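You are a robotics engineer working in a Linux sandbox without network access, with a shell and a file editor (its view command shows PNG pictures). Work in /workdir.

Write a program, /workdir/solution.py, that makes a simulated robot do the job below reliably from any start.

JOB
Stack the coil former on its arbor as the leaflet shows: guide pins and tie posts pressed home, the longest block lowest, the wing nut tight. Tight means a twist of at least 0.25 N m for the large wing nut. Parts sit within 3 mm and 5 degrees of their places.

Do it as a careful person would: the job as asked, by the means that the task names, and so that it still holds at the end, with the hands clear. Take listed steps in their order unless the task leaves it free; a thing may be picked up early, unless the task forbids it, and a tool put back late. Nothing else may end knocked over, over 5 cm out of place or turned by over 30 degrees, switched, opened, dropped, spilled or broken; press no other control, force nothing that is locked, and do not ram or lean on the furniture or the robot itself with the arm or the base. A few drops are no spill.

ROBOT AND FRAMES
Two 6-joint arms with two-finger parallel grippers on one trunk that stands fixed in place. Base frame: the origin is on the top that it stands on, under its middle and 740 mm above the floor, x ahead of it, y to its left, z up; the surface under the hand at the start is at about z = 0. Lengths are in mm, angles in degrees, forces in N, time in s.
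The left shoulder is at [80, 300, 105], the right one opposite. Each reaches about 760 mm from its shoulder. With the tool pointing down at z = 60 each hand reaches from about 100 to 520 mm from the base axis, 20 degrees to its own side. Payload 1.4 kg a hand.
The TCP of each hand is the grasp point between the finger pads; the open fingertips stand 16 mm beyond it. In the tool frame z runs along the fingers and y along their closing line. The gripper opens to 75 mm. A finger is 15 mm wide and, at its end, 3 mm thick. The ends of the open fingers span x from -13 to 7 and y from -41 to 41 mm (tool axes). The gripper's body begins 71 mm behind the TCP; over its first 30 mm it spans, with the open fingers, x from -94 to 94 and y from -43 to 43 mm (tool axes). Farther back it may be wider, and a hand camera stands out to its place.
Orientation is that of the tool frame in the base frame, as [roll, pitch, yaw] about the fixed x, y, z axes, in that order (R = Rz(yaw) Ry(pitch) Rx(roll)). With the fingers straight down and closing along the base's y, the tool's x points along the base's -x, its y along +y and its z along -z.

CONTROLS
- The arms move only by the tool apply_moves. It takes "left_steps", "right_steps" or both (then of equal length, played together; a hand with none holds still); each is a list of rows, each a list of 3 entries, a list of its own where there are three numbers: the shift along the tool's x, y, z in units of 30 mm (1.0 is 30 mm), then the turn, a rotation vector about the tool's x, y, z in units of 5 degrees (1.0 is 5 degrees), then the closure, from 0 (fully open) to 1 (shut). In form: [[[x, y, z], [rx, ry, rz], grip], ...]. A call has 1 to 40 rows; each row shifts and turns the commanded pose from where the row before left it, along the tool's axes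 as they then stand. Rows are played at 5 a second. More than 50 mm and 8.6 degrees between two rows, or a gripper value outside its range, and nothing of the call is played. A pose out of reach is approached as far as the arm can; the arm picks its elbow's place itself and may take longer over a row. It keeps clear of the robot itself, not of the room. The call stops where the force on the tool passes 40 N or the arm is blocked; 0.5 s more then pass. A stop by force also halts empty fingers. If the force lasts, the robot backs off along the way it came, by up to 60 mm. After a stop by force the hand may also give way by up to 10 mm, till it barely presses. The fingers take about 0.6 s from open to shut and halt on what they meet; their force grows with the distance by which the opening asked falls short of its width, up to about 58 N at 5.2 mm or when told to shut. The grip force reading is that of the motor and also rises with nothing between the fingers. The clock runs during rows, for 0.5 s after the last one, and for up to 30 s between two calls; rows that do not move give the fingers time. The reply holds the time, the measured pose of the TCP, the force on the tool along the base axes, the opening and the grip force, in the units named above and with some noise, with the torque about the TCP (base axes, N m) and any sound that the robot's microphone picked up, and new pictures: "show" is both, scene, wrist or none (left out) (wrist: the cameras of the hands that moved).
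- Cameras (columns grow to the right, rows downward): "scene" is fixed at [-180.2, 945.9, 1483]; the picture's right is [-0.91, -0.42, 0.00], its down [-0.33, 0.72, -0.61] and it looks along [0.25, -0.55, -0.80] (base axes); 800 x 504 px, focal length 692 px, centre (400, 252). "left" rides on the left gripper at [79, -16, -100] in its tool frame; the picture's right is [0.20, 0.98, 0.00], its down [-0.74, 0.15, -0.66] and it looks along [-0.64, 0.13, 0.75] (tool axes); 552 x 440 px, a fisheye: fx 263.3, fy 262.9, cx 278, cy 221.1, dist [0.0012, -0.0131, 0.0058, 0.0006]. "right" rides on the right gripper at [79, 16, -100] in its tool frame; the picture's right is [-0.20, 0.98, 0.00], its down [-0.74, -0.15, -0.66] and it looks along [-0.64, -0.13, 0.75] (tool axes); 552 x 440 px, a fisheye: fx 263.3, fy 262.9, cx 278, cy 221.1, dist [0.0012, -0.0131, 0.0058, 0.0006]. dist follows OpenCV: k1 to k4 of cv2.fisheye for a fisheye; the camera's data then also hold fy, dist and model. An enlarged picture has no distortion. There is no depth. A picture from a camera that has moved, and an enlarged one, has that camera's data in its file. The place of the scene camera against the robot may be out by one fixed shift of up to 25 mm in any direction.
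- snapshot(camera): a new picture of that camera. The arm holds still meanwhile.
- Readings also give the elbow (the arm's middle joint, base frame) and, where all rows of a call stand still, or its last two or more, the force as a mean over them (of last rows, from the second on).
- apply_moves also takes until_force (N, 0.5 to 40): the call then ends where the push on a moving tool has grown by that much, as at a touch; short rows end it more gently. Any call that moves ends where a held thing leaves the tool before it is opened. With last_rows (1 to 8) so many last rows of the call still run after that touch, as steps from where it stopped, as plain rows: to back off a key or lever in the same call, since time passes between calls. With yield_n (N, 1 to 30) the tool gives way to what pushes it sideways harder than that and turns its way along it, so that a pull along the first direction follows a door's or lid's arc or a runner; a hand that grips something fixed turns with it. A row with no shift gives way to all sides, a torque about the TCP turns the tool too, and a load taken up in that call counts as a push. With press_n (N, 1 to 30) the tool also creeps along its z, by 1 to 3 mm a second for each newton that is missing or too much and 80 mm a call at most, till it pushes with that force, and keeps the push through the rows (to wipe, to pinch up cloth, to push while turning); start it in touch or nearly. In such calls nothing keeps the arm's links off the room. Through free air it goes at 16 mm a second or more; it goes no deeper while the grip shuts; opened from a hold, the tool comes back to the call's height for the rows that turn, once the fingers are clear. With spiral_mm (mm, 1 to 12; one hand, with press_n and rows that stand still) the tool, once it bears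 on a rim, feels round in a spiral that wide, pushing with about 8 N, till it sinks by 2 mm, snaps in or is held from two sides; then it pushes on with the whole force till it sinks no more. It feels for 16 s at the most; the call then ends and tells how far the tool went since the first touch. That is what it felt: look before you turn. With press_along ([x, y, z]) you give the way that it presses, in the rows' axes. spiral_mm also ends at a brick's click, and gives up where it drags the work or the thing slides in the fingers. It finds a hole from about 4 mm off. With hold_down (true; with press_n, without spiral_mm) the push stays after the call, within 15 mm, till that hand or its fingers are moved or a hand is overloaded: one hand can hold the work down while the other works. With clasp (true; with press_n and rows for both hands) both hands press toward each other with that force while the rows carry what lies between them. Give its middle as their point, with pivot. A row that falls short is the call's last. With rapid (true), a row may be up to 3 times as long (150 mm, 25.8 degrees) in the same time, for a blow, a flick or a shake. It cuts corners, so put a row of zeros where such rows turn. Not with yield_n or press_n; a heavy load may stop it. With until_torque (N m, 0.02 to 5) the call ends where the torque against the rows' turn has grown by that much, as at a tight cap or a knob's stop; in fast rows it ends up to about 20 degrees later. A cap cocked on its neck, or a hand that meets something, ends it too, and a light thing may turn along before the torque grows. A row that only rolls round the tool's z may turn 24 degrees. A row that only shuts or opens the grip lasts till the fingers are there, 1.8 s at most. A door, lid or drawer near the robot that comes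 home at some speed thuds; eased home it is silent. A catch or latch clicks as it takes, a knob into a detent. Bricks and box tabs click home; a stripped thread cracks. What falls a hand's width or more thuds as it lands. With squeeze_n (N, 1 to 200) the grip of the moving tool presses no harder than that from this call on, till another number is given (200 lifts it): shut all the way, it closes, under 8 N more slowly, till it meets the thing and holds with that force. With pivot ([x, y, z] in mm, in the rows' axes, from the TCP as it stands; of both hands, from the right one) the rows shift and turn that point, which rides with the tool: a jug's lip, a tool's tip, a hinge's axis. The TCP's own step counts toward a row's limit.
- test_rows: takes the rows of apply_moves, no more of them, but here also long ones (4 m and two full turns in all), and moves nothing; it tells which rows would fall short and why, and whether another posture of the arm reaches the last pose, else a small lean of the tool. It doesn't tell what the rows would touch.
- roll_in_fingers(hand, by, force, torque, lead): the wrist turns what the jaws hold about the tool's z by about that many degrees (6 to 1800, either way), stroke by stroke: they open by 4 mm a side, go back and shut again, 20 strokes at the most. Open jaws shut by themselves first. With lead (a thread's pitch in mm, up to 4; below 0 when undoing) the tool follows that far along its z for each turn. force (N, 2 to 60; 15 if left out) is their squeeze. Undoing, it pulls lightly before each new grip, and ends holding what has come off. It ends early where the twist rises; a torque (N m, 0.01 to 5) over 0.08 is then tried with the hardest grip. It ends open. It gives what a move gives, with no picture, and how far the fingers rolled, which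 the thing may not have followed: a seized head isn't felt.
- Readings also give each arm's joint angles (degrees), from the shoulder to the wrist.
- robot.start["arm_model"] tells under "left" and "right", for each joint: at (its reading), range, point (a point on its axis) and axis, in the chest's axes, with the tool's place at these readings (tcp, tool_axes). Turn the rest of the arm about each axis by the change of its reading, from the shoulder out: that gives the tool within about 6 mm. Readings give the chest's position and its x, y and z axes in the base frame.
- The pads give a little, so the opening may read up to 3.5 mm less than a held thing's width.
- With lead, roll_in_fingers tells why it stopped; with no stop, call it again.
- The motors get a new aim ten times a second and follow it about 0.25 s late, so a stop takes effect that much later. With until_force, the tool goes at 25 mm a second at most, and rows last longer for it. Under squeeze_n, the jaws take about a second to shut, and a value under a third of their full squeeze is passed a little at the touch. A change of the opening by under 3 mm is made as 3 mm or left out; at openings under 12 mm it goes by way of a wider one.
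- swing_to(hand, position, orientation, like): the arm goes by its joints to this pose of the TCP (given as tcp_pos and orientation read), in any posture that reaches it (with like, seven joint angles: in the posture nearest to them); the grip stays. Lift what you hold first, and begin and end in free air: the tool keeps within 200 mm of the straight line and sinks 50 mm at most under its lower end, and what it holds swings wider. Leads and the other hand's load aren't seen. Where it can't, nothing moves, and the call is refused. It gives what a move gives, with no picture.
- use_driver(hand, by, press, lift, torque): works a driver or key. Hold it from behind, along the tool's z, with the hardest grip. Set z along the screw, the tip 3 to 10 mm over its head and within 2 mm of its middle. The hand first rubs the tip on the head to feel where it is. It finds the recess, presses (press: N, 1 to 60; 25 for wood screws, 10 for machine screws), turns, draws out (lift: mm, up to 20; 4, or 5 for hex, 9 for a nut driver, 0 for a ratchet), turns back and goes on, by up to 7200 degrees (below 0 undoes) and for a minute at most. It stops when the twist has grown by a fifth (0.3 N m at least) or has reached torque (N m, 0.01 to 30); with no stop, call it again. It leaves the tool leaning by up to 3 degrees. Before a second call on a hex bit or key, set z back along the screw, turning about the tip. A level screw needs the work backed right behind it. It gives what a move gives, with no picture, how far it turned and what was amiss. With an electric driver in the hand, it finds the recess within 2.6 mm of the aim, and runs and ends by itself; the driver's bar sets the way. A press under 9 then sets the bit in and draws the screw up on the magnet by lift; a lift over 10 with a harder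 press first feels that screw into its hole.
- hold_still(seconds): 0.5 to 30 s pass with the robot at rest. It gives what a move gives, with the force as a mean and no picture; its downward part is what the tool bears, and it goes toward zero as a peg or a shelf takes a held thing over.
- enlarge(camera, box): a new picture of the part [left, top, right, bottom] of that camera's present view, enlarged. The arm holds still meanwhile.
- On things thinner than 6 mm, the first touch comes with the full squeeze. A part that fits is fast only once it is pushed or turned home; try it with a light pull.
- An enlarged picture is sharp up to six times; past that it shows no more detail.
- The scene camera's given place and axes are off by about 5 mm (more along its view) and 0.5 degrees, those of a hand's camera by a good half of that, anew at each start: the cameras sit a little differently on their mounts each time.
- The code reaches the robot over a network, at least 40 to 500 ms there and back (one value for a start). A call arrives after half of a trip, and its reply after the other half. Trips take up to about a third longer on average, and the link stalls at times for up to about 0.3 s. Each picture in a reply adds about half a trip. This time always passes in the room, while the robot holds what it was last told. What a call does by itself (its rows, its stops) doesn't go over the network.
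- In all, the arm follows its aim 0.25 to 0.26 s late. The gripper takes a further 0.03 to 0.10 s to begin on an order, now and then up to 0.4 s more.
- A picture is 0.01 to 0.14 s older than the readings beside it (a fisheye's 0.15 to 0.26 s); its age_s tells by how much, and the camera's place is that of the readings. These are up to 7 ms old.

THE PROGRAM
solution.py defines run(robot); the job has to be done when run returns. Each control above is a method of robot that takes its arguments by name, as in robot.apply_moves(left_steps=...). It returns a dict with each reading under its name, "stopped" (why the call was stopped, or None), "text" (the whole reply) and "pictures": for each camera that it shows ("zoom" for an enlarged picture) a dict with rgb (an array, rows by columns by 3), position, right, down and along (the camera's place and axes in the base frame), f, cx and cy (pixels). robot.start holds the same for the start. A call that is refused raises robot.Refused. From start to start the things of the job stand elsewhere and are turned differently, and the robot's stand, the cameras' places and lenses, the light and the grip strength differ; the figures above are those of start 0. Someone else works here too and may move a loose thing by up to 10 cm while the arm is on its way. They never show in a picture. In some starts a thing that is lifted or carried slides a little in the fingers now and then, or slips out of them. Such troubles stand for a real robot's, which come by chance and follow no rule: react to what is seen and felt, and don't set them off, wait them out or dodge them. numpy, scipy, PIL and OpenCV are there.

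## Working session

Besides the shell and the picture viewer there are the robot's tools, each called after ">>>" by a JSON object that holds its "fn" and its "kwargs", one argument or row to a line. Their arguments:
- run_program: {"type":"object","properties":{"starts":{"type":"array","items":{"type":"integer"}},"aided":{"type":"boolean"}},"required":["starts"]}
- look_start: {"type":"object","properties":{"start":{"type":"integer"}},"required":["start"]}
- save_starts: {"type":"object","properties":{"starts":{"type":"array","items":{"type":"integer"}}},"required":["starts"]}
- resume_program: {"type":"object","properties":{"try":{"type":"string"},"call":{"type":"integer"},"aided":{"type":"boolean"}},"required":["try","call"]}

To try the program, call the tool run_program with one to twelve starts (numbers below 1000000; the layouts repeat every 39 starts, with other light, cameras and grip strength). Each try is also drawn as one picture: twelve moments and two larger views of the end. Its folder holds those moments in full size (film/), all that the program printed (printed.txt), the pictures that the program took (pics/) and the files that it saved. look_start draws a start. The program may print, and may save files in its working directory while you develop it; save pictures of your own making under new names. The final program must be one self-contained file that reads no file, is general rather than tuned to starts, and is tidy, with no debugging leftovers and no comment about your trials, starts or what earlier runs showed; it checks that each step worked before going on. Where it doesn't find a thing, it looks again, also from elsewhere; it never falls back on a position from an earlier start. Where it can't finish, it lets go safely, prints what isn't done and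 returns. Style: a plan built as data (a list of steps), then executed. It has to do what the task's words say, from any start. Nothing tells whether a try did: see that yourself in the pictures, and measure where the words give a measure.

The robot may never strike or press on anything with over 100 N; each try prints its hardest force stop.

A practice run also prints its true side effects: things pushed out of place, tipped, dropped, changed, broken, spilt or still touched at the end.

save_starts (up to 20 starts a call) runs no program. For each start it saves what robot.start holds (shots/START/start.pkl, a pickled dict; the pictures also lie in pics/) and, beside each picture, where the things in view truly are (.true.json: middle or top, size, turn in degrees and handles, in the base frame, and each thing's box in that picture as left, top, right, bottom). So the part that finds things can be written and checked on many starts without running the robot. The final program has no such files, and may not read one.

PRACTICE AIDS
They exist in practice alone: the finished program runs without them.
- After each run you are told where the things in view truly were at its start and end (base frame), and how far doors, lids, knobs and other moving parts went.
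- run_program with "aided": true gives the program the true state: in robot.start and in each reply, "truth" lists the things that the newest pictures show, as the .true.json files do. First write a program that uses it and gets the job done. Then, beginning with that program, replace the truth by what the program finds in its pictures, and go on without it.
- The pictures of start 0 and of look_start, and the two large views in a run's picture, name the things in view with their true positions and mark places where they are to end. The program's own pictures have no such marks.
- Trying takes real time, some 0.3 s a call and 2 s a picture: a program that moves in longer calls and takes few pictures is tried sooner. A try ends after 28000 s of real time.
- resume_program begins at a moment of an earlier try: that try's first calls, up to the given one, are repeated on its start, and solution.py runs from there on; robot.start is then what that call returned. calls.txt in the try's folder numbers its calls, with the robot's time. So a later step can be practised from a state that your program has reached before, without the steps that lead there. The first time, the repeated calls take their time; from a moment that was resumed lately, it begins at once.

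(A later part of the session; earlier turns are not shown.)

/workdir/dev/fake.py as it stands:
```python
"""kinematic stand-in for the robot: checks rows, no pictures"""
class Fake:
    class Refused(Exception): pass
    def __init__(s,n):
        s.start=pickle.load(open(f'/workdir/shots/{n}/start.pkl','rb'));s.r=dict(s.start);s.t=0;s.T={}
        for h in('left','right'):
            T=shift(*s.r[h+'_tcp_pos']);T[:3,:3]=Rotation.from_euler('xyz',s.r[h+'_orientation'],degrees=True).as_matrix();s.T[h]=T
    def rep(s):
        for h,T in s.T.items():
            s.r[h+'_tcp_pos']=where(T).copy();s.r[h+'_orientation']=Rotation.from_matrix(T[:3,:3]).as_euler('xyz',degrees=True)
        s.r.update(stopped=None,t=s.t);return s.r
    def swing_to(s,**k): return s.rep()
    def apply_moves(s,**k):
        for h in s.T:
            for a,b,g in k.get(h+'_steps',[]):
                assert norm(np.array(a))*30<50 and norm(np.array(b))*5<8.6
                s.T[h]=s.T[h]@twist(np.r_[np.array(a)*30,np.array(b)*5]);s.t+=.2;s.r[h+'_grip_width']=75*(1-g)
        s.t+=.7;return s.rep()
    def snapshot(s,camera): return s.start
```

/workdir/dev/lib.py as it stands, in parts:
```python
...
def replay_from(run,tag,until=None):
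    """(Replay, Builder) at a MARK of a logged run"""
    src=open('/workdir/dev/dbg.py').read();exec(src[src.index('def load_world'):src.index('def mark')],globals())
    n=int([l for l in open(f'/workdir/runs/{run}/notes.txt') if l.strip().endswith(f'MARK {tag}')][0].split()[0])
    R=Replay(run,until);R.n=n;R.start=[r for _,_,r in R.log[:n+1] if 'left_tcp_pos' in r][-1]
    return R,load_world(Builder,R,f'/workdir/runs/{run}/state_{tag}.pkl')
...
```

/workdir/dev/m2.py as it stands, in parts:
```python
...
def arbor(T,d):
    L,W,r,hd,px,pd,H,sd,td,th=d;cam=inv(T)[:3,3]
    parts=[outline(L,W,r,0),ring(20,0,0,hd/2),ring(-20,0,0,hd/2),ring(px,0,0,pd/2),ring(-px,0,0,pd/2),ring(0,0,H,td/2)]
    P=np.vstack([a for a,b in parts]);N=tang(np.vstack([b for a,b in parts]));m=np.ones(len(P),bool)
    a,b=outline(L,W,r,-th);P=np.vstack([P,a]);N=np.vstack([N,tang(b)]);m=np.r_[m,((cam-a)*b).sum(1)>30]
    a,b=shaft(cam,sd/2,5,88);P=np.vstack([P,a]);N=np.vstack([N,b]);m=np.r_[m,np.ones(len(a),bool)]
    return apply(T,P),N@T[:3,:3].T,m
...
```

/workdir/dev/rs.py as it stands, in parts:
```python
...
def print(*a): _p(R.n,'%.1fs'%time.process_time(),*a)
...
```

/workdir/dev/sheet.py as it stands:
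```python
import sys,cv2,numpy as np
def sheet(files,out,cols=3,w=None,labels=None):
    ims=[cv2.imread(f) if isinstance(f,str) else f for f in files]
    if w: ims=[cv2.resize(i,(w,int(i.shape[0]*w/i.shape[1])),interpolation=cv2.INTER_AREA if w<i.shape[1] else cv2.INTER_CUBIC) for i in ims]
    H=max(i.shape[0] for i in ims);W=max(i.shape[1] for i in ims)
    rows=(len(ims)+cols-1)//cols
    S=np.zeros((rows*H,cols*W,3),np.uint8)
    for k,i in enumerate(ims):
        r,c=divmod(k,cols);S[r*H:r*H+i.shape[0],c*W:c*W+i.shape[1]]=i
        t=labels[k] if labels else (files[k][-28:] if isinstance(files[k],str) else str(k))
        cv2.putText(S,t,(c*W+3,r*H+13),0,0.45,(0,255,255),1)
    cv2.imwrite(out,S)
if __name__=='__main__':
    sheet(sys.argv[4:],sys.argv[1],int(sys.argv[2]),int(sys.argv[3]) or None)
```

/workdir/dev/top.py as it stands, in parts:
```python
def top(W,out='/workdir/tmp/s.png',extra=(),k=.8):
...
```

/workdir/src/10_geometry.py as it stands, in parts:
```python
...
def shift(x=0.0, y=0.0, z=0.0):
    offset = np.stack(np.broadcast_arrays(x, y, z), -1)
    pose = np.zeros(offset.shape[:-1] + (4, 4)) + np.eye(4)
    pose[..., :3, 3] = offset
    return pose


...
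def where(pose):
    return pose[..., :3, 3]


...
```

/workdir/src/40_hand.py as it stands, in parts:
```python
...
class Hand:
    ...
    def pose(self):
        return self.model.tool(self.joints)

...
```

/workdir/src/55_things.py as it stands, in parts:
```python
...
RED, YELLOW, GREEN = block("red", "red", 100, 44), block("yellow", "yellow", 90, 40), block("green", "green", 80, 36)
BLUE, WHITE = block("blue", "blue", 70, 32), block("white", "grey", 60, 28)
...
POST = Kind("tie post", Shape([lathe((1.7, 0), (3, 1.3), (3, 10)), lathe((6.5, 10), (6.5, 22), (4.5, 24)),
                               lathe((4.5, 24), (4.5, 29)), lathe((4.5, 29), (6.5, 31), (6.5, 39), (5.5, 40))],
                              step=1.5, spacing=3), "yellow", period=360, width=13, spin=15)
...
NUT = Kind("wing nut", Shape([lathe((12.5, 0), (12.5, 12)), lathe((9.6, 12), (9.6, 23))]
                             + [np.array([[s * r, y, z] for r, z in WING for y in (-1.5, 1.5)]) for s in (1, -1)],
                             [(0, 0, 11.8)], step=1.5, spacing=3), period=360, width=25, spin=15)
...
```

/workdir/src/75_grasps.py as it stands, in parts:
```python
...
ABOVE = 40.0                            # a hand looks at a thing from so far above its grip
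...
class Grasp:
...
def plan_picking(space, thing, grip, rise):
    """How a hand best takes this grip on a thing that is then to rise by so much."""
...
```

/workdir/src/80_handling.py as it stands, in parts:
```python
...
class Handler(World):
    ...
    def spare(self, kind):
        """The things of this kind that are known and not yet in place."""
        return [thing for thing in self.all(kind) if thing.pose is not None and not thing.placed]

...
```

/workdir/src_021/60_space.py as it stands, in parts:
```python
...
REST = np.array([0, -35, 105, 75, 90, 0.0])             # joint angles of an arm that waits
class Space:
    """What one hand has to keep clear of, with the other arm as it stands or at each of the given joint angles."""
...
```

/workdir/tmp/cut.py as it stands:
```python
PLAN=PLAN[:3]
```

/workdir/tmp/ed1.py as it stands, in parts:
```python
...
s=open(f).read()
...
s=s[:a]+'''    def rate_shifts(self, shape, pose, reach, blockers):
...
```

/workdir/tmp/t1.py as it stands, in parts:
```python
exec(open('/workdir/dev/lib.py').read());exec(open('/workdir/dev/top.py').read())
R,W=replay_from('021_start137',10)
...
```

```bash
cd /workdir && cat dev/dbg.py dev/harness.py dev/build.sh dev/pl.py dev/lib.py dev/top.py; ls dev runs | head -120
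```

```text
# ---- dev tracing
def _wrap(cls,name,after):
    f=getattr(cls,name)
    def g(s,*a,**k):
        r=f(s,*a,**k);after(s,r,*a,**k);return r
    setattr(cls,name,g)
def _lean(g): return round(float(np.degrees(np.arccos(-g[2,2]))*np.sign(-g[2,0] or 1)))
_wrap(Handler,'choose',lambda s,r,st:print('choose',st.kind.name,r.hand.name,round(r.rating),'lean',_lean(r.grip),where(r.grip).round(),'at',r.thing.middle.round()))
_wrap(Handler,'put_down',lambda s,r,h,p:print('put down at',where(p).round()))
SEAT=[None]
def _fetched(s,r,st): SEAT[0]=r[1].seat;print('placing',round(r[1].rating),'low',r[1].low)
_wrap(Handler,'fetch',_fetched)
_fit=fit;LAST=[]
def fit(*a,**k):
    F=_fit(*a,**k);LAST.append((a[0],F));return F
def _sup(shape): return round(float(max([F.support for sh,F in LAST if sh is shape],default=0)),2)
_sl=Handler.sight_load
def _sight_load(s,h,watched=False):
    old=h.hold;sh=h.held.kind.shape;LAST.clear()
    try: _sl(s,h,watched)
    finally: print('  load',_sup(sh),untwist(h.hold@inverse(old)).round(1),'w',h.opening,*(('at',untwist(inverse(SEAT[0])@h.pose@h.hold).round(1),'F',h.force[2]) if watched else ()))
Handler.sight_load=_sight_load
_la=Handler.look_again
def _look_again(s,h,t):
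    old=t.pose;LAST.clear()
    try: _la(s,h,t)
    finally: print('  again',_sup(t.kind.shape),t.pose is not None and untwist(inverse(old)@t.pose).round(1))
Handler.look_again=_look_again
_ss=Builder.sight_seated
def _sight_seated(s,t,seat,*a,**k):
    LAST.clear()
    try: return _ss(s,t,seat,*a,**k)
    finally: print('  seated',_sup(t.kind.shape),t.pose is not None and untwist(inverse(seat)@t.pose).round(1))
Builder.sight_seated=_sight_seated
_co=carry_out
def carry_out(b,st):
    mark(b,str(PLAN.index(st)) if 0 else str([s is st for s in PLAN].index(True)));_co(b,st)
def save_world(w,name='world.pkl'):
    pickle.dump(dict(things=[(t.kind.name,t.pose) for t in w.things],placed=[t.placed for t in w.things],errors=[h.model.errors for h in w.hands],
      sightings=[w.calibration.sightings[h] for h in w.hands],floor=w.floor,bench=w.bench,last_seen=w.last_seen,
      hands=[dict(aim=h.aim,joints=h.joints,extra_trail=h.extra_trail,closure=h.closure,balance=h.balance,mount=h.model.mount,hold=h.hold,held=h.held and w.things.index(h.held),first=dict(h.first_picture,rgb=h.first_picture['rgb']*0)) for h in w.hands]),open(name,'wb'))
def load_world(cls,robot,path):
    D=pickle.load(open(path,'rb'));K={k.name:k for k in globals().values() if isinstance(k,Kind)}
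    st=dict(robot.start);st['pictures']={n:dict(d['first'],rgb=d['first']['rgb']+1) for n,d in zip(('left','right'),D['hands'])};robot.start=st
    w=cls(robot);w.things=[Thing(K[k],p,pl) for (k,p),pl in zip(D['things'],D['placed'])];w.arbor=w.calibration.arbor=w.things[0];w.floor=D['floor'];w.bench=D['bench'];w.last_seen=D.get('last_seen')
    for h,d,e,s in zip(w.hands,D['hands'],D['errors'],D['sightings']):
        h.model.errors=e;h.model.mount=d['mount'];w.calibration.sightings[h]=s;h.held=d['held'] and w.things[d['held']]
        for k in('aim','joints','extra_trail','closure','balance','hold'): setattr(h,k,d.get(k,getattr(h,k)))
    return w
def mark(w,tag):
    save_world(w,f'state_{tag}.pkl');save_world(w);print('MARK',tag)

# ---- dev harness (not part of the final program)
import pickle, time, traceback, builtins
np.set_printoptions(precision=2, suppress=True, linewidth=200)
class Recorder:
    def __init__(s, robot):
        s._r = robot; s.Refused = robot.Refused; s.start = robot.start; s.log = [('start', {}, s.slim(robot.start))]; s.t = robot.start['t']
    def slim(s, r):
        r = dict(r); r['pictures'] = {k: {a: b for a, b in p.items() if a != 'rgb'} for k, p in (r.get('pictures') or {}).items()}
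        return r
    def __getattr__(s, name):
        def call(**k):
            try: r = getattr(s._r, name)(**k)
            except s.Refused as e:
                s.log.append((name, k, 'REFUSED ' + str(e))); print('REFUSED', name, e); raise
            s.log.append((name, k, s.slim(r))); s.t = r.get('t', s.t)
            if r.get('stopped'): print('STOPPED', r['stopped'])
            return r
        return call
NOTES = []
def print(*a):
    NOTES.append('%d %.0fs ' % (len(REC.log) - 1, REC.t) + ' '.join(str(x) for x in a))
_run = run
def run(robot):
    global REC
    REC = Recorder(robot); t0 = time.time(); c0 = time.process_time()
    try: _run(REC)
    except Exception: print(traceback.format_exc()); builtins.print('CRASH')
    finally:
        pickle.dump(REC.log, open('log.pkl', 'wb'))
        open('notes.txt', 'w').write('\n'.join(NOTES) + '\n')
        builtins.print(NOTES[-1][-160:] if NOTES else '', '| wall', round(time.time() - t0), 'cpu', round(time.process_time() - c0))
#!/bin/bash
# build.sh [extra dev files...]  -> solution.py with the harness ; build.sh final -> clean
cd /workdir
if [ "$1" = final ]; then cat src/[0-9]*.py > solution.py; else cat src/[0-9]*.py "$@" dev/harness.py > solution.py; fi
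python3 -m py_compile solution.py && wc -l solution.py
"""planning test of all steps: pl.py layout-or-run ..."""
exec(open('/workdir/dev/lib.py').read());exec(open('/workdir/dev/fake.py').read())
def test(W,name,first=0):
    s=f'{name}:';t0=time.process_time()
    for h in W.hands: h.joints=REST.astype(float)
    for k,st in enumerate(PLAN[:16]):
        if k<first: continue
        try:
            for n in range(3):
                g=W.choose(st);h=g.hand;h.held,h.hold=g.thing,inverse(g.grip)
                p=plan_placing(Space(W,h,(),REST,0),W.arbor.pose,st,g.grip)
                if p.seat is not None: break
                g.thing.pose=plan_regrasp(W,h,st);h.held=None
            s+=' '+'*'*n+h.name[0]+str(round(g.rating))+(f'^{p.low-st.home:.0f}' if p.low-st.home>20 else '');thing=g.thing
        except Setback as e: s+=f' [{k} {e}]';thing=W.spare(st.kind)[0]
        for h in W.hands: h.held=None
        thing.pose=W.arbor.pose@shift(st.x,0,st.home);thing.placed=True
    try: h,_,hd=W.plan_turning(W.all(NUT)[0],PLAN[16]);s+=f' turn {h.name[0]}{hd}'
    except Setback as e: s+=f' [{e}]'
    print(s,f'({time.process_time()-t0:.0f}s)',flush=True)
if __name__=='__main__':
  for a in sys.argv[1:]:
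    try: W=replay_from(a,0)[1] if '_' in a else truth_world(int(a))
    except Exception as e: print(a,repr(e)[:60]);continue
    test(W,a)
"""load all src modules into one namespace"""
import glob,sys,pickle,json,os,re,time
sys.path.insert(0,'/workdir/dev')
from sheet import sheet
for _f in sorted(glob.glob('/workdir/src/[0-9]*.py')):
    exec(compile(open(_f).read(),_f,'exec'))
if os.path.exists('/workdir/tmp/s.png'): os.remove('/workdir/tmp/s.png')
np.set_printoptions(precision=2,suppress=True,linewidth=200)
@functools.lru_cache(maxsize=4)
def load_log(run):
    L=pickle.load(open(f'/workdir/runs/{run}/log.pkl','rb'))
    files=sorted(glob.glob(f'/workdir/runs/{run}/pics/*.png'),key=lambda f:int(os.path.basename(f).split('_')[0]))
    for k,p in L[0][2]['pictures'].items(): p['file']=f'/workdir/runs/{run}/pics/000_{k}.png'
    files=[f for f in files if not os.path.basename(f).startswith('000_')]
    ps=[p for nm,a,r in L[1:] if not isinstance(r,str) for p in r['pictures'].values()]
    for p,f in zip(ps[::-1],files[::-1]): p['file']=f
    return L
def with_rgb(run,n,r):
    r=dict(r);r['pictures']={k:dict(p,rgb=cv2.imread(p['file'])[:,:,::-1].copy()) for k,p in r['pictures'].items()};return r
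class Replay:
    class Refused(Exception): pass
    class End(BaseException): pass
    def __init__(s,run,until=None):
        s.run=run;s.log=load_log(run);s.n=0;s.start=with_rgb(run,0,s.log[0][2]);s.until=until or len(s.log)-1;s.t=0
    def __getattr__(s,name):
        def call(**k):
            if s.n>=s.until: raise s.End('end of log')
            s.n+=1;nm,args,r=s.log[s.n]
            if nm!=name: raise s.End(f'call {s.n}: {name} but log has {nm}')
            if isinstance(r,str): raise s.Refused(r)
            s.t=r.get('t',s.t);return with_rgb(s.run,s.n,r)
        return call
def truths(run):
    out={}
    for nm,a,r in load_log(run):
        if isinstance(r,str): continue
        tr=r.get('truth') or []
        for l in (tr.values() if isinstance(tr,dict) else [tr]):
            for t in l:
                c=np.array(t['centre'])
                if not any(norm(c-np.array(o['centre']))<4 for o in out.setdefault(t['name'],[])): out[t['name']].append(t)
    return out
def survey_views(run):
    """Hands and views of a logged run (uncalibrated)"""
    R=Replay(run);H={n:Hand(R,n) for n in('left','right')};V=[]
    for n,(nm,a,r) in enumerate(R.log):
        if nm=='apply_moves' or nm=='swing_to':
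            h=H[a['hand'] if nm=='swing_to' else 'left' if 'left_steps' in a else 'right']
            if nm=='swing_to': h.aim=backward(h.reading,h.side)
            else:
                T=forward(h.aim,h.side)
                for s,w,g in a[h.name+'_steps']: T=T@twist(np.r_[np.array(s)*30,np.array(w)*5])
                h.aim=backward(T,h.side)
            if not isinstance(r,str): h.take(r)
        elif nm in('snapshot','enlarge'):
            V.append(View(H[a['camera']],list(with_rgb(run,n,r)['pictures'].values())[0]));V[-1].n=n
    return H,V
def draw(view,items,k=1,blockers=(),crop=None):
    """items: (shape,pose[,bgr])"""
    im=cv2.resize(view.picture['rgb'][:,:,::-1],None,fx=k,fy=k,interpolation=cv2.INTER_CUBIC)
    for it in items:
        for u in (view.expect(it[0],it[1],blockers)[1]+.5)*k-.5:
            cv2.circle(im,(int(u[0]*16),int(u[1]*16)),10 if k<2 else 14,it[2] if len(it)>2 else (255,0,255),-1,cv2.LINE_AA,4)
    if crop is not None:
        c=view.pixels(np.asarray(crop[0],float));im=cv2.getRectSubPix(im,(crop[1],crop[1]),tuple(float(x) for x in c*k))
    return im
def calibrated(st,run='011'):
    D=pickle.load(open(f'/workdir/tmp/cal_{st}.pkl','rb'));w=World(Replay(f'{run}_start{st}'));w.arbor.pose=D['arbor'];V=[]
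    for h in w.hands: h.model.errors=D['errors'][h.name]
    for d in D['views']:
        h=w.hands[d['hand']=='right'];h.joints=d['joints'];V.append(View(h,d['picture']))
    return w,V
def ray(view,px):
    p=view.picture;d=(np.array(px,float)-[p['cx'],p['cy']])/[p['f'],p.get('fy',p['f'])]
    if p.get('model')=='fisheye':
        r=norm(d);a=r
        for _ in range(8): a=r/np.polyval([*p['dist'][::-1],1],a*a)
        d=np.r_[d/r*np.sin(a),np.cos(a)]
    else: d=unit(np.r_[d,1])
    return view.pose[:3,:3]@d
def on_plane(view,px,z):
    d=ray(view,px);return view.eye+d*(z-view.eye[2])/d[2]
def triangulate(obs):
    A=[];b=[]
    for v,px in obs:
        d=ray(v,px);P=np.eye(3)-np.outer(d,d);A.append(P);b.append(P@v.eye)
    return np.linalg.lstsq(np.vstack(A),np.concatenate(b),rcond=None)[0]
def run_views(run,ns=None):
    """views of a logged run with its final calibration, by call number; things from world.pkl"""
    D=pickle.load(open(f'/workdir/runs/{run}/world.pkl','rb'));R=Replay(run);H={n:Hand(R,n) for n in('left','right')};V={}
    for h,e in zip(H.values(),D['errors']): h.model.errors=e
    for n,(nm,a,r) in enumerate(R.log):
        if nm in('apply_moves','swing_to'):
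            h=H[a['hand'] if nm=='swing_to' else 'left' if 'left_steps' in a else 'right']
            if nm=='swing_to': h.aim=backward(h.reading,h.side)
            else:
                T=forward(h.aim,h.side)
                for s,w,g in a[h.name+'_steps']: T=T@twist(np.r_[np.array(s)*30,np.array(w)*5])
                h.aim=backward(T,h.side)
            if not isinstance(r,str): h.take(r)
        elif nm in('snapshot','enlarge') and (ns is None or n in ns):
            V[n]=View(H[a['camera']],list(with_rgb(run,n,r)['pictures'].values())[0])
    return V,D['things']
def truth_world(n):
    """a World from the saved truth; the arbor's place is only guessed"""
    w=Builder(Fake(n));T=[]
    for f in glob.glob(f'/workdir/shots/{n}/pics/*.true.json'):
        for t in json.load(open(f))['things']:
            if not any(o['name']==t['name'] and norm(np.subtract(o['centre'],t['centre']))<4 for o in T): T.append(t)
    K={'cheek':PLATE,'red':RED,'yellow':YELLOW,'green':GREEN,'blue':BLUE,'white':WHITE,'guide':PIN,'brass':POST,'large':NUT}
    w.things.remove(w.all(UNSEEN)[0]);w.floor=10.
    for t in T:
        k=K.get(t['name'].split()[0]);c=t['centre']
        if k is None or not w.lost(k): continue
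        P=shift(c[0],c[1])@turn(Z,t['yaw']-90*(k in(NUT,POST)))@k.rests[int(k is NUT and t['tilt']<95)]
        w.lost(k)[0].pose=shift(c[0],c[1],5) if k is PIN else P
        if k is PLATE: w.things.append(Thing(RIBS,P))
    a,b=[where(t.pose) for t in w.all(PIN)];w.all(PIN_BLOCK)[0].pose=shift(*((a+b)/2)[:2])@turn(Z,np.degrees(np.arctan2(*(a-b)[1::-1])))
    c=np.mean([where(t.pose) for t in w.all(PLATE)],0);pts=np.vstack([carry(P,s.cloud) for s,P,_ in w.bodies()])
    def gap(x,y): return min(ARBOR.shape.distance(carry(inverse(shift(x,y,10)@turn(Z,90)),pts*[1,1,0])).min(),POST_BLOCK.shape.distance(carry(inverse(shift(x-105,y-55)@turn(Z,90)),pts*[1,1,0])).min(),20)-abs(y-c[1]+295)*.05-abs(x-385)*.05
    x,y=max(((x,y) for x in(285,335,385) for y in c[1]-np.arange(250,345,10)),key=lambda p:gap(*p))
    w.arbor.pose=shift(x,y,BASE_TOP)@turn(Z,90);w.all(POST_BLOCK)[0].pose=shift(x-105,y-55)@turn(Z,90);w.bench=BENCH+[x,y]
    w.things.append(Thing(LEAFLET,shift(x+192,y)@turn(Y,30)))
    return w
def trace(run,a,b):
    """aim less place of each joint after each call"""
    L=load_log(run);aim={}
    for n,(nm,k,r) in enumerate(L[:b+1]):
        if isinstance(r,str) or nm not in('apply_moves','swing_to'): continue
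        name=k.get('hand') or ('left' if 'left_steps' in k else 'right');side=1 if name=='left' else -1
        P=shift(*r[name+'_tcp_pos']);P[:3,:3]=Rotation.from_euler('xyz',r[name+'_orientation'],degrees=True).as_matrix()
        if nm=='swing_to':
            T=shift(*k['position']);T[:3,:3]=Rotation.from_euler('xyz',k['orientation'],degrees=True).as_matrix()
        else:
            T=aim[name]
            for s,w,g in k[name+'_steps']: T=T@twist(np.r_[np.array(s)*30,np.array(w)*5])
        aim[name]=T;q=backward(P,side)
        if n>=a: print(n,name[0],len(k.get(name+'_steps',[])),'q',q.round(1),'lag',(backward(T,side)-q).round(1),'z',round(P[2,3],1),'F',np.round(r[name+'_ft_force']),'w',r[name+'_grip_width'],(r['stopped'] or '')[:40])
def replay_from(run,tag,until=None):
    """(Replay, Builder) at a MARK of a logged run"""
    src=open('/workdir/dev/dbg.py').read();exec(src[src.index('def load_world'):src.index('def mark')],globals())
    n=int([l for l in open(f'/workdir/runs/{run}/notes.txt') if l.strip().endswith(f'MARK {tag}')][0].split()[0])
    R=Replay(run,until);R.n=n;R.start=[r for _,_,r in R.log[:n+1] if 'left_tcp_pos' in r][-1]
    return R,load_world(Builder,R,f'/workdir/runs/{run}/state_{tag}.pkl')
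def spy(shape,IM,R,calls,**k):
    """draw the best fit of this shape in the views at these calls"""
    global fit
    f0=fit;best={}
    def fit(sh,start,frame,spread,views,blockers=(),*a,**kw):
        F=f0(sh,start,frame,spread,views,blockers,*a,**kw)
        if sh is shape and R.n in calls and F.support>best.get(R.n,0):
            best[R.n]=F.support
            for i,v in enumerate(views):
                s=f0(sh,F.pose,frame,[.01]*6,[v],blockers,(2,))
                im=draw(v,[(sh,F.pose),(ARBOR.shape,W.arbor.pose,(0,255,0))],1,[b for b in blockers if b[0] is not ARBOR.shape]);cv2.putText(im,f'{F.support:.2f} own {s.support:.2f} seen {s.seen:.2f}',(60,30),0,.8,(0,255,255),2);IM[R.n,i]=im
        return F
def top(W,out='/workdir/tmp/s.png',extra=(),k=.8):
    im=np.full((int(800*k),int(1300*k),3),255,np.uint8);px=lambda p:np.c_[(650-p[:,1])*k,(740-p[:,0])*k].astype(np.int32)
    for t in W.things:
        if t.pose is None: continue
        for h in t.kind.shape.hulls: cv2.polylines(im,[cv2.convexHull(px(carry(t.pose,h.points)))],True,{'red':(0,0,200),'yellow':(0,160,200),'green':(0,150,0),'blue':(200,0,0),'grey':(60,60,60)}[t.kind.tint],1,cv2.LINE_AA)
    for sh,P in extra:
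        for h in sh.hulls: cv2.polylines(im,[cv2.convexHull(px(carry(P,h.points)))],True,(200,0,200),1,cv2.LINE_AA)
    for s in(1,-1): cv2.circle(im,tuple(px(arm_base(s)[None])[0].tolist()),int(45*k),(0,0,0),1)
    if out: cv2.imwrite(out,im)
    return im
dev:
build.sh
c1.py
dbg.py
e1.py
e10.py
e2.py
e3.py
e4.py
e5.py
e6.py
e7.py
e8.py
e9.py
fake.py
grid.py
harness.py
kin.py
lag.py
lag2.py
lib.py
m1.py
m2.py
m3.py
m4.py
m5.py
m6.py
m7.py
pics.py
pl.py
rs.py
sheet.py
show.py
sub.py
top.py
v1.py
v2.py
v3.py
v4.py
v5.py
v6.py
vis0.py
xarm.py

runs:
002_start1
004_start12
005_start12
006_start12
006_start51
006_start90
007_start10
007_start12
007_start22
007_start47
007_start7
007_start8
008_start12
009_start24
009_start3
010_start117
010_start118
010_start119
010_start120
010_start121
010_start122
010_start123
010_start124
010_start125
010_start126
010_start127
010_start128
011_start129
011_start130
011_start131
011_start132
012_start129
013_start132
013_start133
013_start134
013_start135
014_start134
014_start135
015_start134
016_start134
017_start134
018_start134
019_start134
020_start136
020_start137
020_start138
020_start139
021_start136
021_start137
021_start138
021_start139
022_start156
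022_start157
022_start158
022_start159
022_start160
022_start161
022_start162
022_start163
022_start164
022_start165
022_start166
022_start167
023_start168
023_start169
023_start170
023_start171
023_start172
023_start173
023_start174
023_start179
023_start180
023_start181
023_start183
023_start184
```

```bash
cd /workdir && cat > tmp/tops.py <<'EOF'
exec(open('/workdir/dev/lib.py').read());exec(open('/workdir/dev/top.py').read())
ims=[]
for a in sys.argv[1:]:
    W=replay_from(a,0)[1];im=top(W,None,k=.5);cv2.putText(im,a,(5,20),0,.6,(0,0,0),1);ims.append(im)
while len(ims)%3: ims.append(ims[0]*0)
cv2.imwrite('/workdir/tmp/s.png',np.vstack([np.hstack(ims[i:i+3]) for i in range(0,len(ims),3)]))
EOF
OMP_NUM_THREADS=1 python3 tmp/tops.py 022_start15{6,7,8,9} 022_start16{0,1,2,3,4,5,6,7}; (OMP_NUM_THREADS=1 python3 dev/pl.py 022_start15{6,7,8,9} 022_start16{0,1,2,3,4,5,6,7} 021_start13{6,7} > tmp/pl_a.txt 2>&1 &) ; (OMP_NUM_THREADS=1 python3 dev/pl.py 023_start{168,169,170,171,172,173,174,179,180,181,183,184} 021_start13{8,9} > tmp/pl_b.txt 2>&1 &)
```

```text
(no output)
```

View /workdir/tmp/s.png

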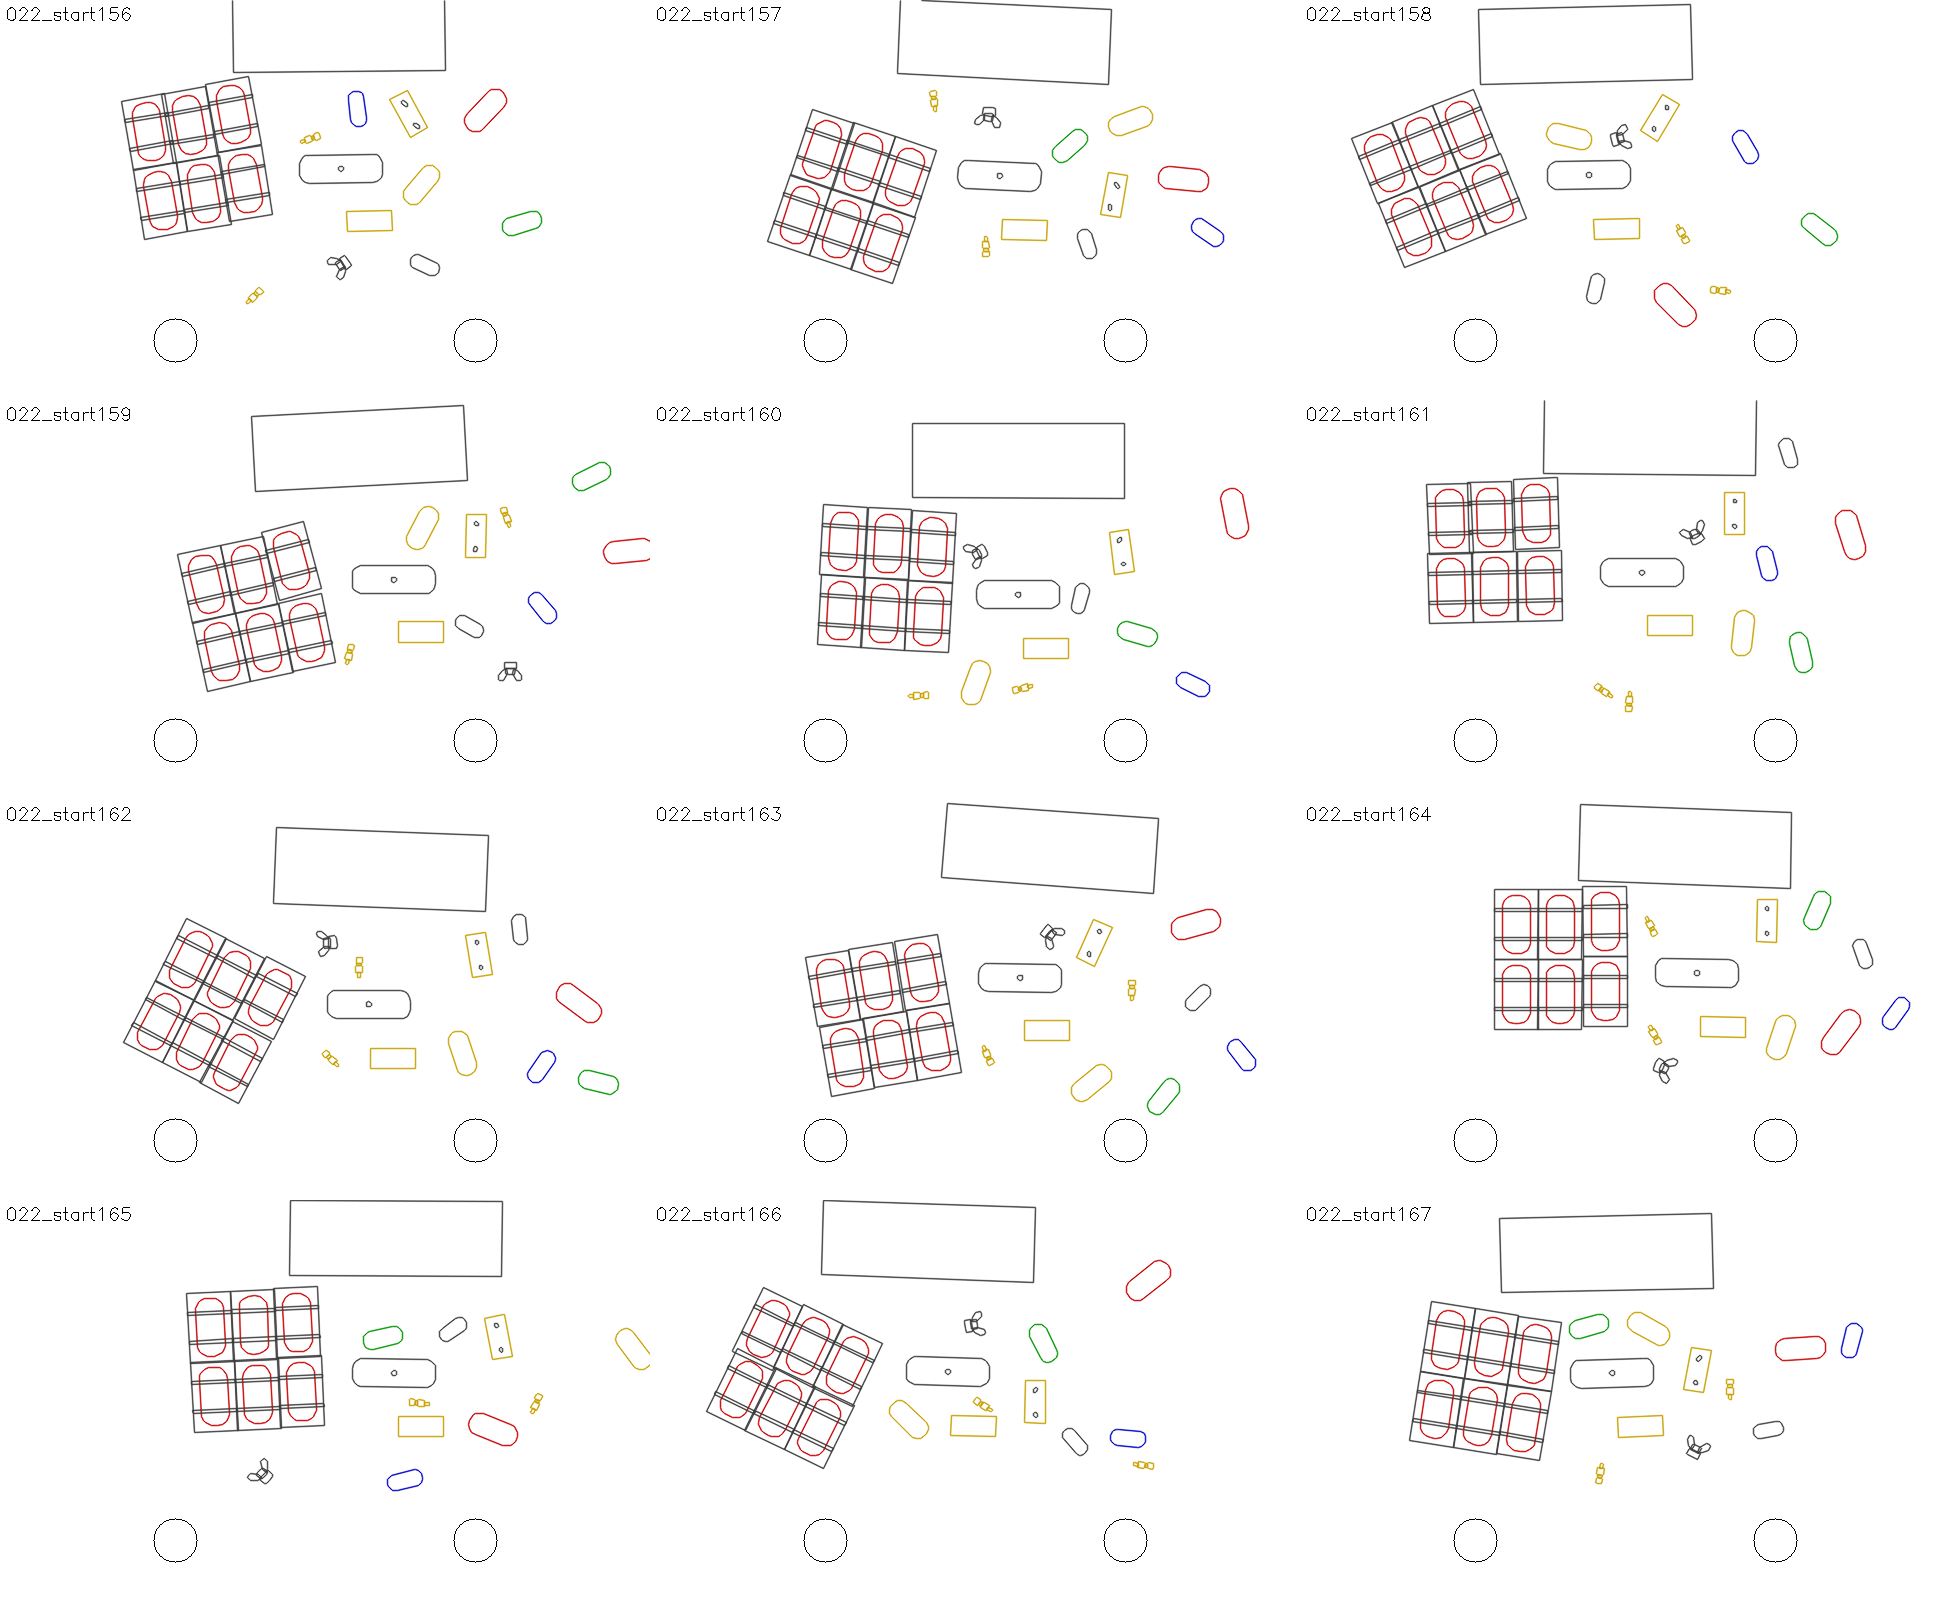

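View /workdir/start0/pics/000_scene.png

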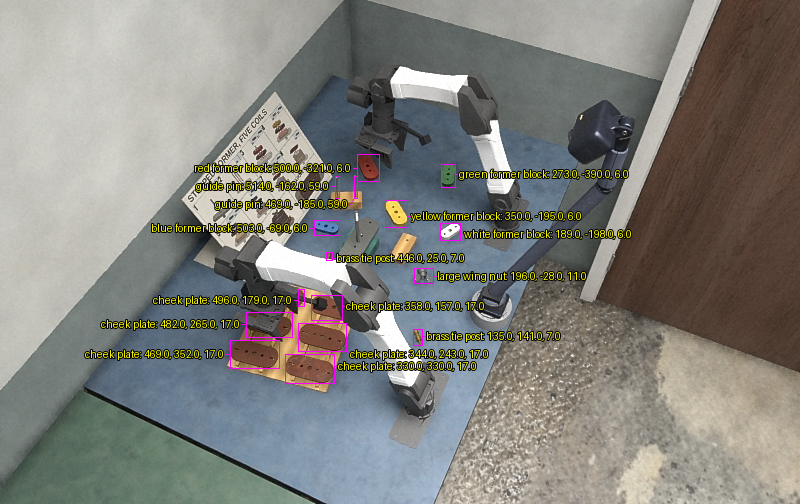

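```bash
cd /workdir && sleep 420; cat tmp/pl_a.txt tmp/pl_b.txt
```

```text
022_start156: r11 r5 l4 r12 l8 l12 l8 r19 l5 [9 no blue block lies where it can be gripped] l5 r-4 l2 r9 *l16 l13 turn r350 (21s)
022_start157: r16 r10 l2 r14 l4 r15 l4 *r17 l4 r19 l0 *r1 l-5 r12 [14 no tie post lies where it can be gripped] [15 no wing nut lies where it can be gripped] turn r350 (20s)
022_start158: r10 l7 l5 r16 l9 l8 l9 r21 l7 r16 l6 l3 l3 r16 l-14 r-19 turn l280 (20s)
022_start159: r13 r7 r-1 r10 r2 *r18 r2 r10 r1 r18 r1 r2 l-10 *r16 *l11 *r17 turn r340 (29s)
022_start160: r14 r7 l4 r12 l8 r12 l9 r21 l7 r22 l6 r-12 l3 r8 l1 l4 turn r350 (21s)
022_start161: r11 r5 l3 r13 l8 r19 l8 r7 l5 r18 l5 r-4 l2 *r14 *l16 *l17 turn r350 (27s)
022_start162: r14 r7 l2 r15 l4 r11 l6 r20 l6 r12 r-8 r1 *r3 *r16 [14 no tie post lies where it can be gripped] l9 turn r350 (29s)
022_start163: r13 r7 l6 r14 l8 r19 l8 r14 l8 r18 l7 r2 *r6 r12 *l12 r9 turn r350 (26s)
022_start164: r12 r6 r-4 r12 r-1 r7 r-1 r11 *r0 r14 *r3 r-3 *r9 r13 [14 no tie post lies where it can be gripped] r16 turn r340 (20s)
022_start165: r13 r7 r-5 r16 r-3 r8 r-2 [7 no green block lies where it can be gripped] *r5 r17 *r6 *r0 *r4 *r14 [14 no tie post lies where it can be gripped] l19 turn r340 (24s)
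022_start166: r15 l9 l1 r12 l3 l13 l2 r16 l1 r17 l1 *r3 l-2 r15 [14 no tie post lies where it can be gripped] *r1 turn r0 (21s)
022_start167: r13 l8 l4 r15 l6 r-12 l8 l15 l7 r16 l5 r3 l1 r-11 *l14 r12 turn l270 (23s)
021_start136: r14 l7 l4^24 r15 l8 r21 l9 r17 l8 r22 *l5 *r5 *r7 r-2 l6 r-3 turn l260 (28s)
021_start137: r13 r7 l4 r11 l9 l19 l9 r20 l6 r17 l4 r6 l1 r15 *l13 [15 no wing nut lies where it can be gripped] turn r350 (24s)
023_start168: r15 r9 l4 r15 l6 r16 l5 *l20 l5 l15 l4 r4 l0 r-31 l6 [15 no wing nut lies where it can be gripped] turn l270 (21s)
023_start169: r15 r9 l4^24 r18 l8 r-12 l9 r18 l8 r21 *l7 r6 *l5 r4 *l10 r-7 turn l260 (26s)
023_start170: r15 l9 l4 r11 l8 r16 l7 r17 l6 *r19 l5 l4 l0 r-5 l12 l14 turn l280 (25s)
023_start171: r14 r8 l4^24 *l19 l8 r12 l9 *l16 l9 r23 l8 r6 *r2 r3 l5 r2 turn r0 (27s)
Traceback (most recent call last):
  File "/workdir/dev/pl.py", line 10, in test
    g=W.choose(st);h=g.hand;h.held,h.hold=g.thing,inverse(g.grip)
  File "/workdir/src/80_handling.py", line 38, in choose
    raise Setback(f"no {step.kind.name} lies where it can be gripped")
Setback: no tie post lies where it can be gripped

During handling of the above exception, another exception occurred:

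Traceback (most recent call last):
  File "/workdir/dev/pl.py", line 25, in <module>
    test(W,a)
    ~~~~^^^^^
  File "/workdir/dev/pl.py", line 15, in test
    except Setback as e: s+=f' [{k} {e}]';thing=W.spare(st.kind)[0]
                                                ~~~~~~~~~~~~~~~~^^^
IndexError: list index out of range
```

```bash
cd /workdir && cat > dev/pl0.py <<'EOF'
"""which parts can be picked at all, with the bare arbor and with the full stack"""
exec(open('/workdir/dev/lib.py').read());exec(open('/workdir/dev/fake.py').read())
def pick(W,t):
    best=Grasp(-np.inf)
    for h in W.hands:
        sp=Space(W,h,[t],REST,0)
        for g in t.kind.grips:
            best=max(best,plan_picking(sp,t,g,ABOVE),key=lambda g:g.rating)
    return best
for a in sys.argv[1:]:
    W=replay_from(a,0)[1];s=a+':'
    for h in W.hands: h.joints=REST.astype(float)
    T=[t for t in W.things if t.pose is not None and t.kind in(RED,YELLOW,GREEN,BLUE,WHITE,NUT,POST)]
    bare=[pick(W,t).rating for t in T]
    for st in PLAN[:2]+PLAN[2:13:2]: t=W.spare(st.kind)[0];t.pose=W.arbor.pose@shift(st.x,0,st.home);t.placed=True
    full=[pick(W,t).rating for t in T]
    for t,b,f in zip(T,bare,full):
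        if min(b,f)<0: s+=f' {t.kind.name} {(t.middle-where(W.arbor.pose))[:2].round()} {b:.0f}/{f:.0f};'
    print(s,flush=True)
EOF
export OMP_NUM_THREADS=1; python3 dev/pl0.py 022_start15{6,7,8,9} 022_start16{0,1,2,3,4,5,6,7} 021_start13{6,7} > tmp/pl_a.txt 2>&1 & python3 dev/pl0.py 023_start{168,169,170,171,172,173,174,179,180,181,183,184} 021_start13{8,9} > tmp/pl_b.txt 2>&1; wait; cat tmp/pl_a.txt tmp/pl_b.txt;  python3 tmp/tops.py 023_start{168,169,170,171,172,173,174,179,180,181,183,184} 021_start13{7,8,9}
```

```text
022_start156: blue block [119. -32.] 11/-inf; tie post [60. 62.] -inf/-8;
022_start157: wing nut [117.  22.] 15/-inf; tie post [149. 131.] -inf/-inf;
022_start158: wing nut [ 74. -63.] -inf/-15;
022_start159: yellow block [103. -58.] 9/-inf;
022_start160:
022_start161:
022_start162: tie post [74. 19.] -10/-inf;
022_start163:
022_start164: tie post [94. 93.] 15/-inf;
022_start165: green block [71. 23.] -inf/-inf; tie post [-60. -51.] -inf/-inf;
022_start166: tie post [-68. -71.] -2/-inf;
022_start167: yellow block [ 89. -73.] -inf/15;
021_start136:
021_start137: wing nut [108.  32.] 11/-inf;
023_start168: wing nut [81. 77.] 6/-inf;
023_start169: yellow block [95. 50.] 15/-inf; wing nut [-227.  156.] -5/-5; tie post [ -98. -203.] -0/-0;
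023_start170:
023_start171: green block [ 85. -48.] 15/-inf;
023_start172: tie post [ 178. -205.] -inf/3;
023_start173:
023_start174: green block [ 99. -68.] 15/-inf; tie post [-197. -225.] -10/-10;
023_start179: wing nut [ 73. -38.] -14/-14; tie post [-137. -342.] -inf/-inf;
023_start180: tie post [-50.  -6.] -inf/-inf; tie post [-248.  221.] -10/-10;
023_start181:
023_start183: red block [ 251. -249.] -inf/-inf;
023_start184:
021_start138: blue block [ 99. -50.] 8/-inf;
021_start139:
```

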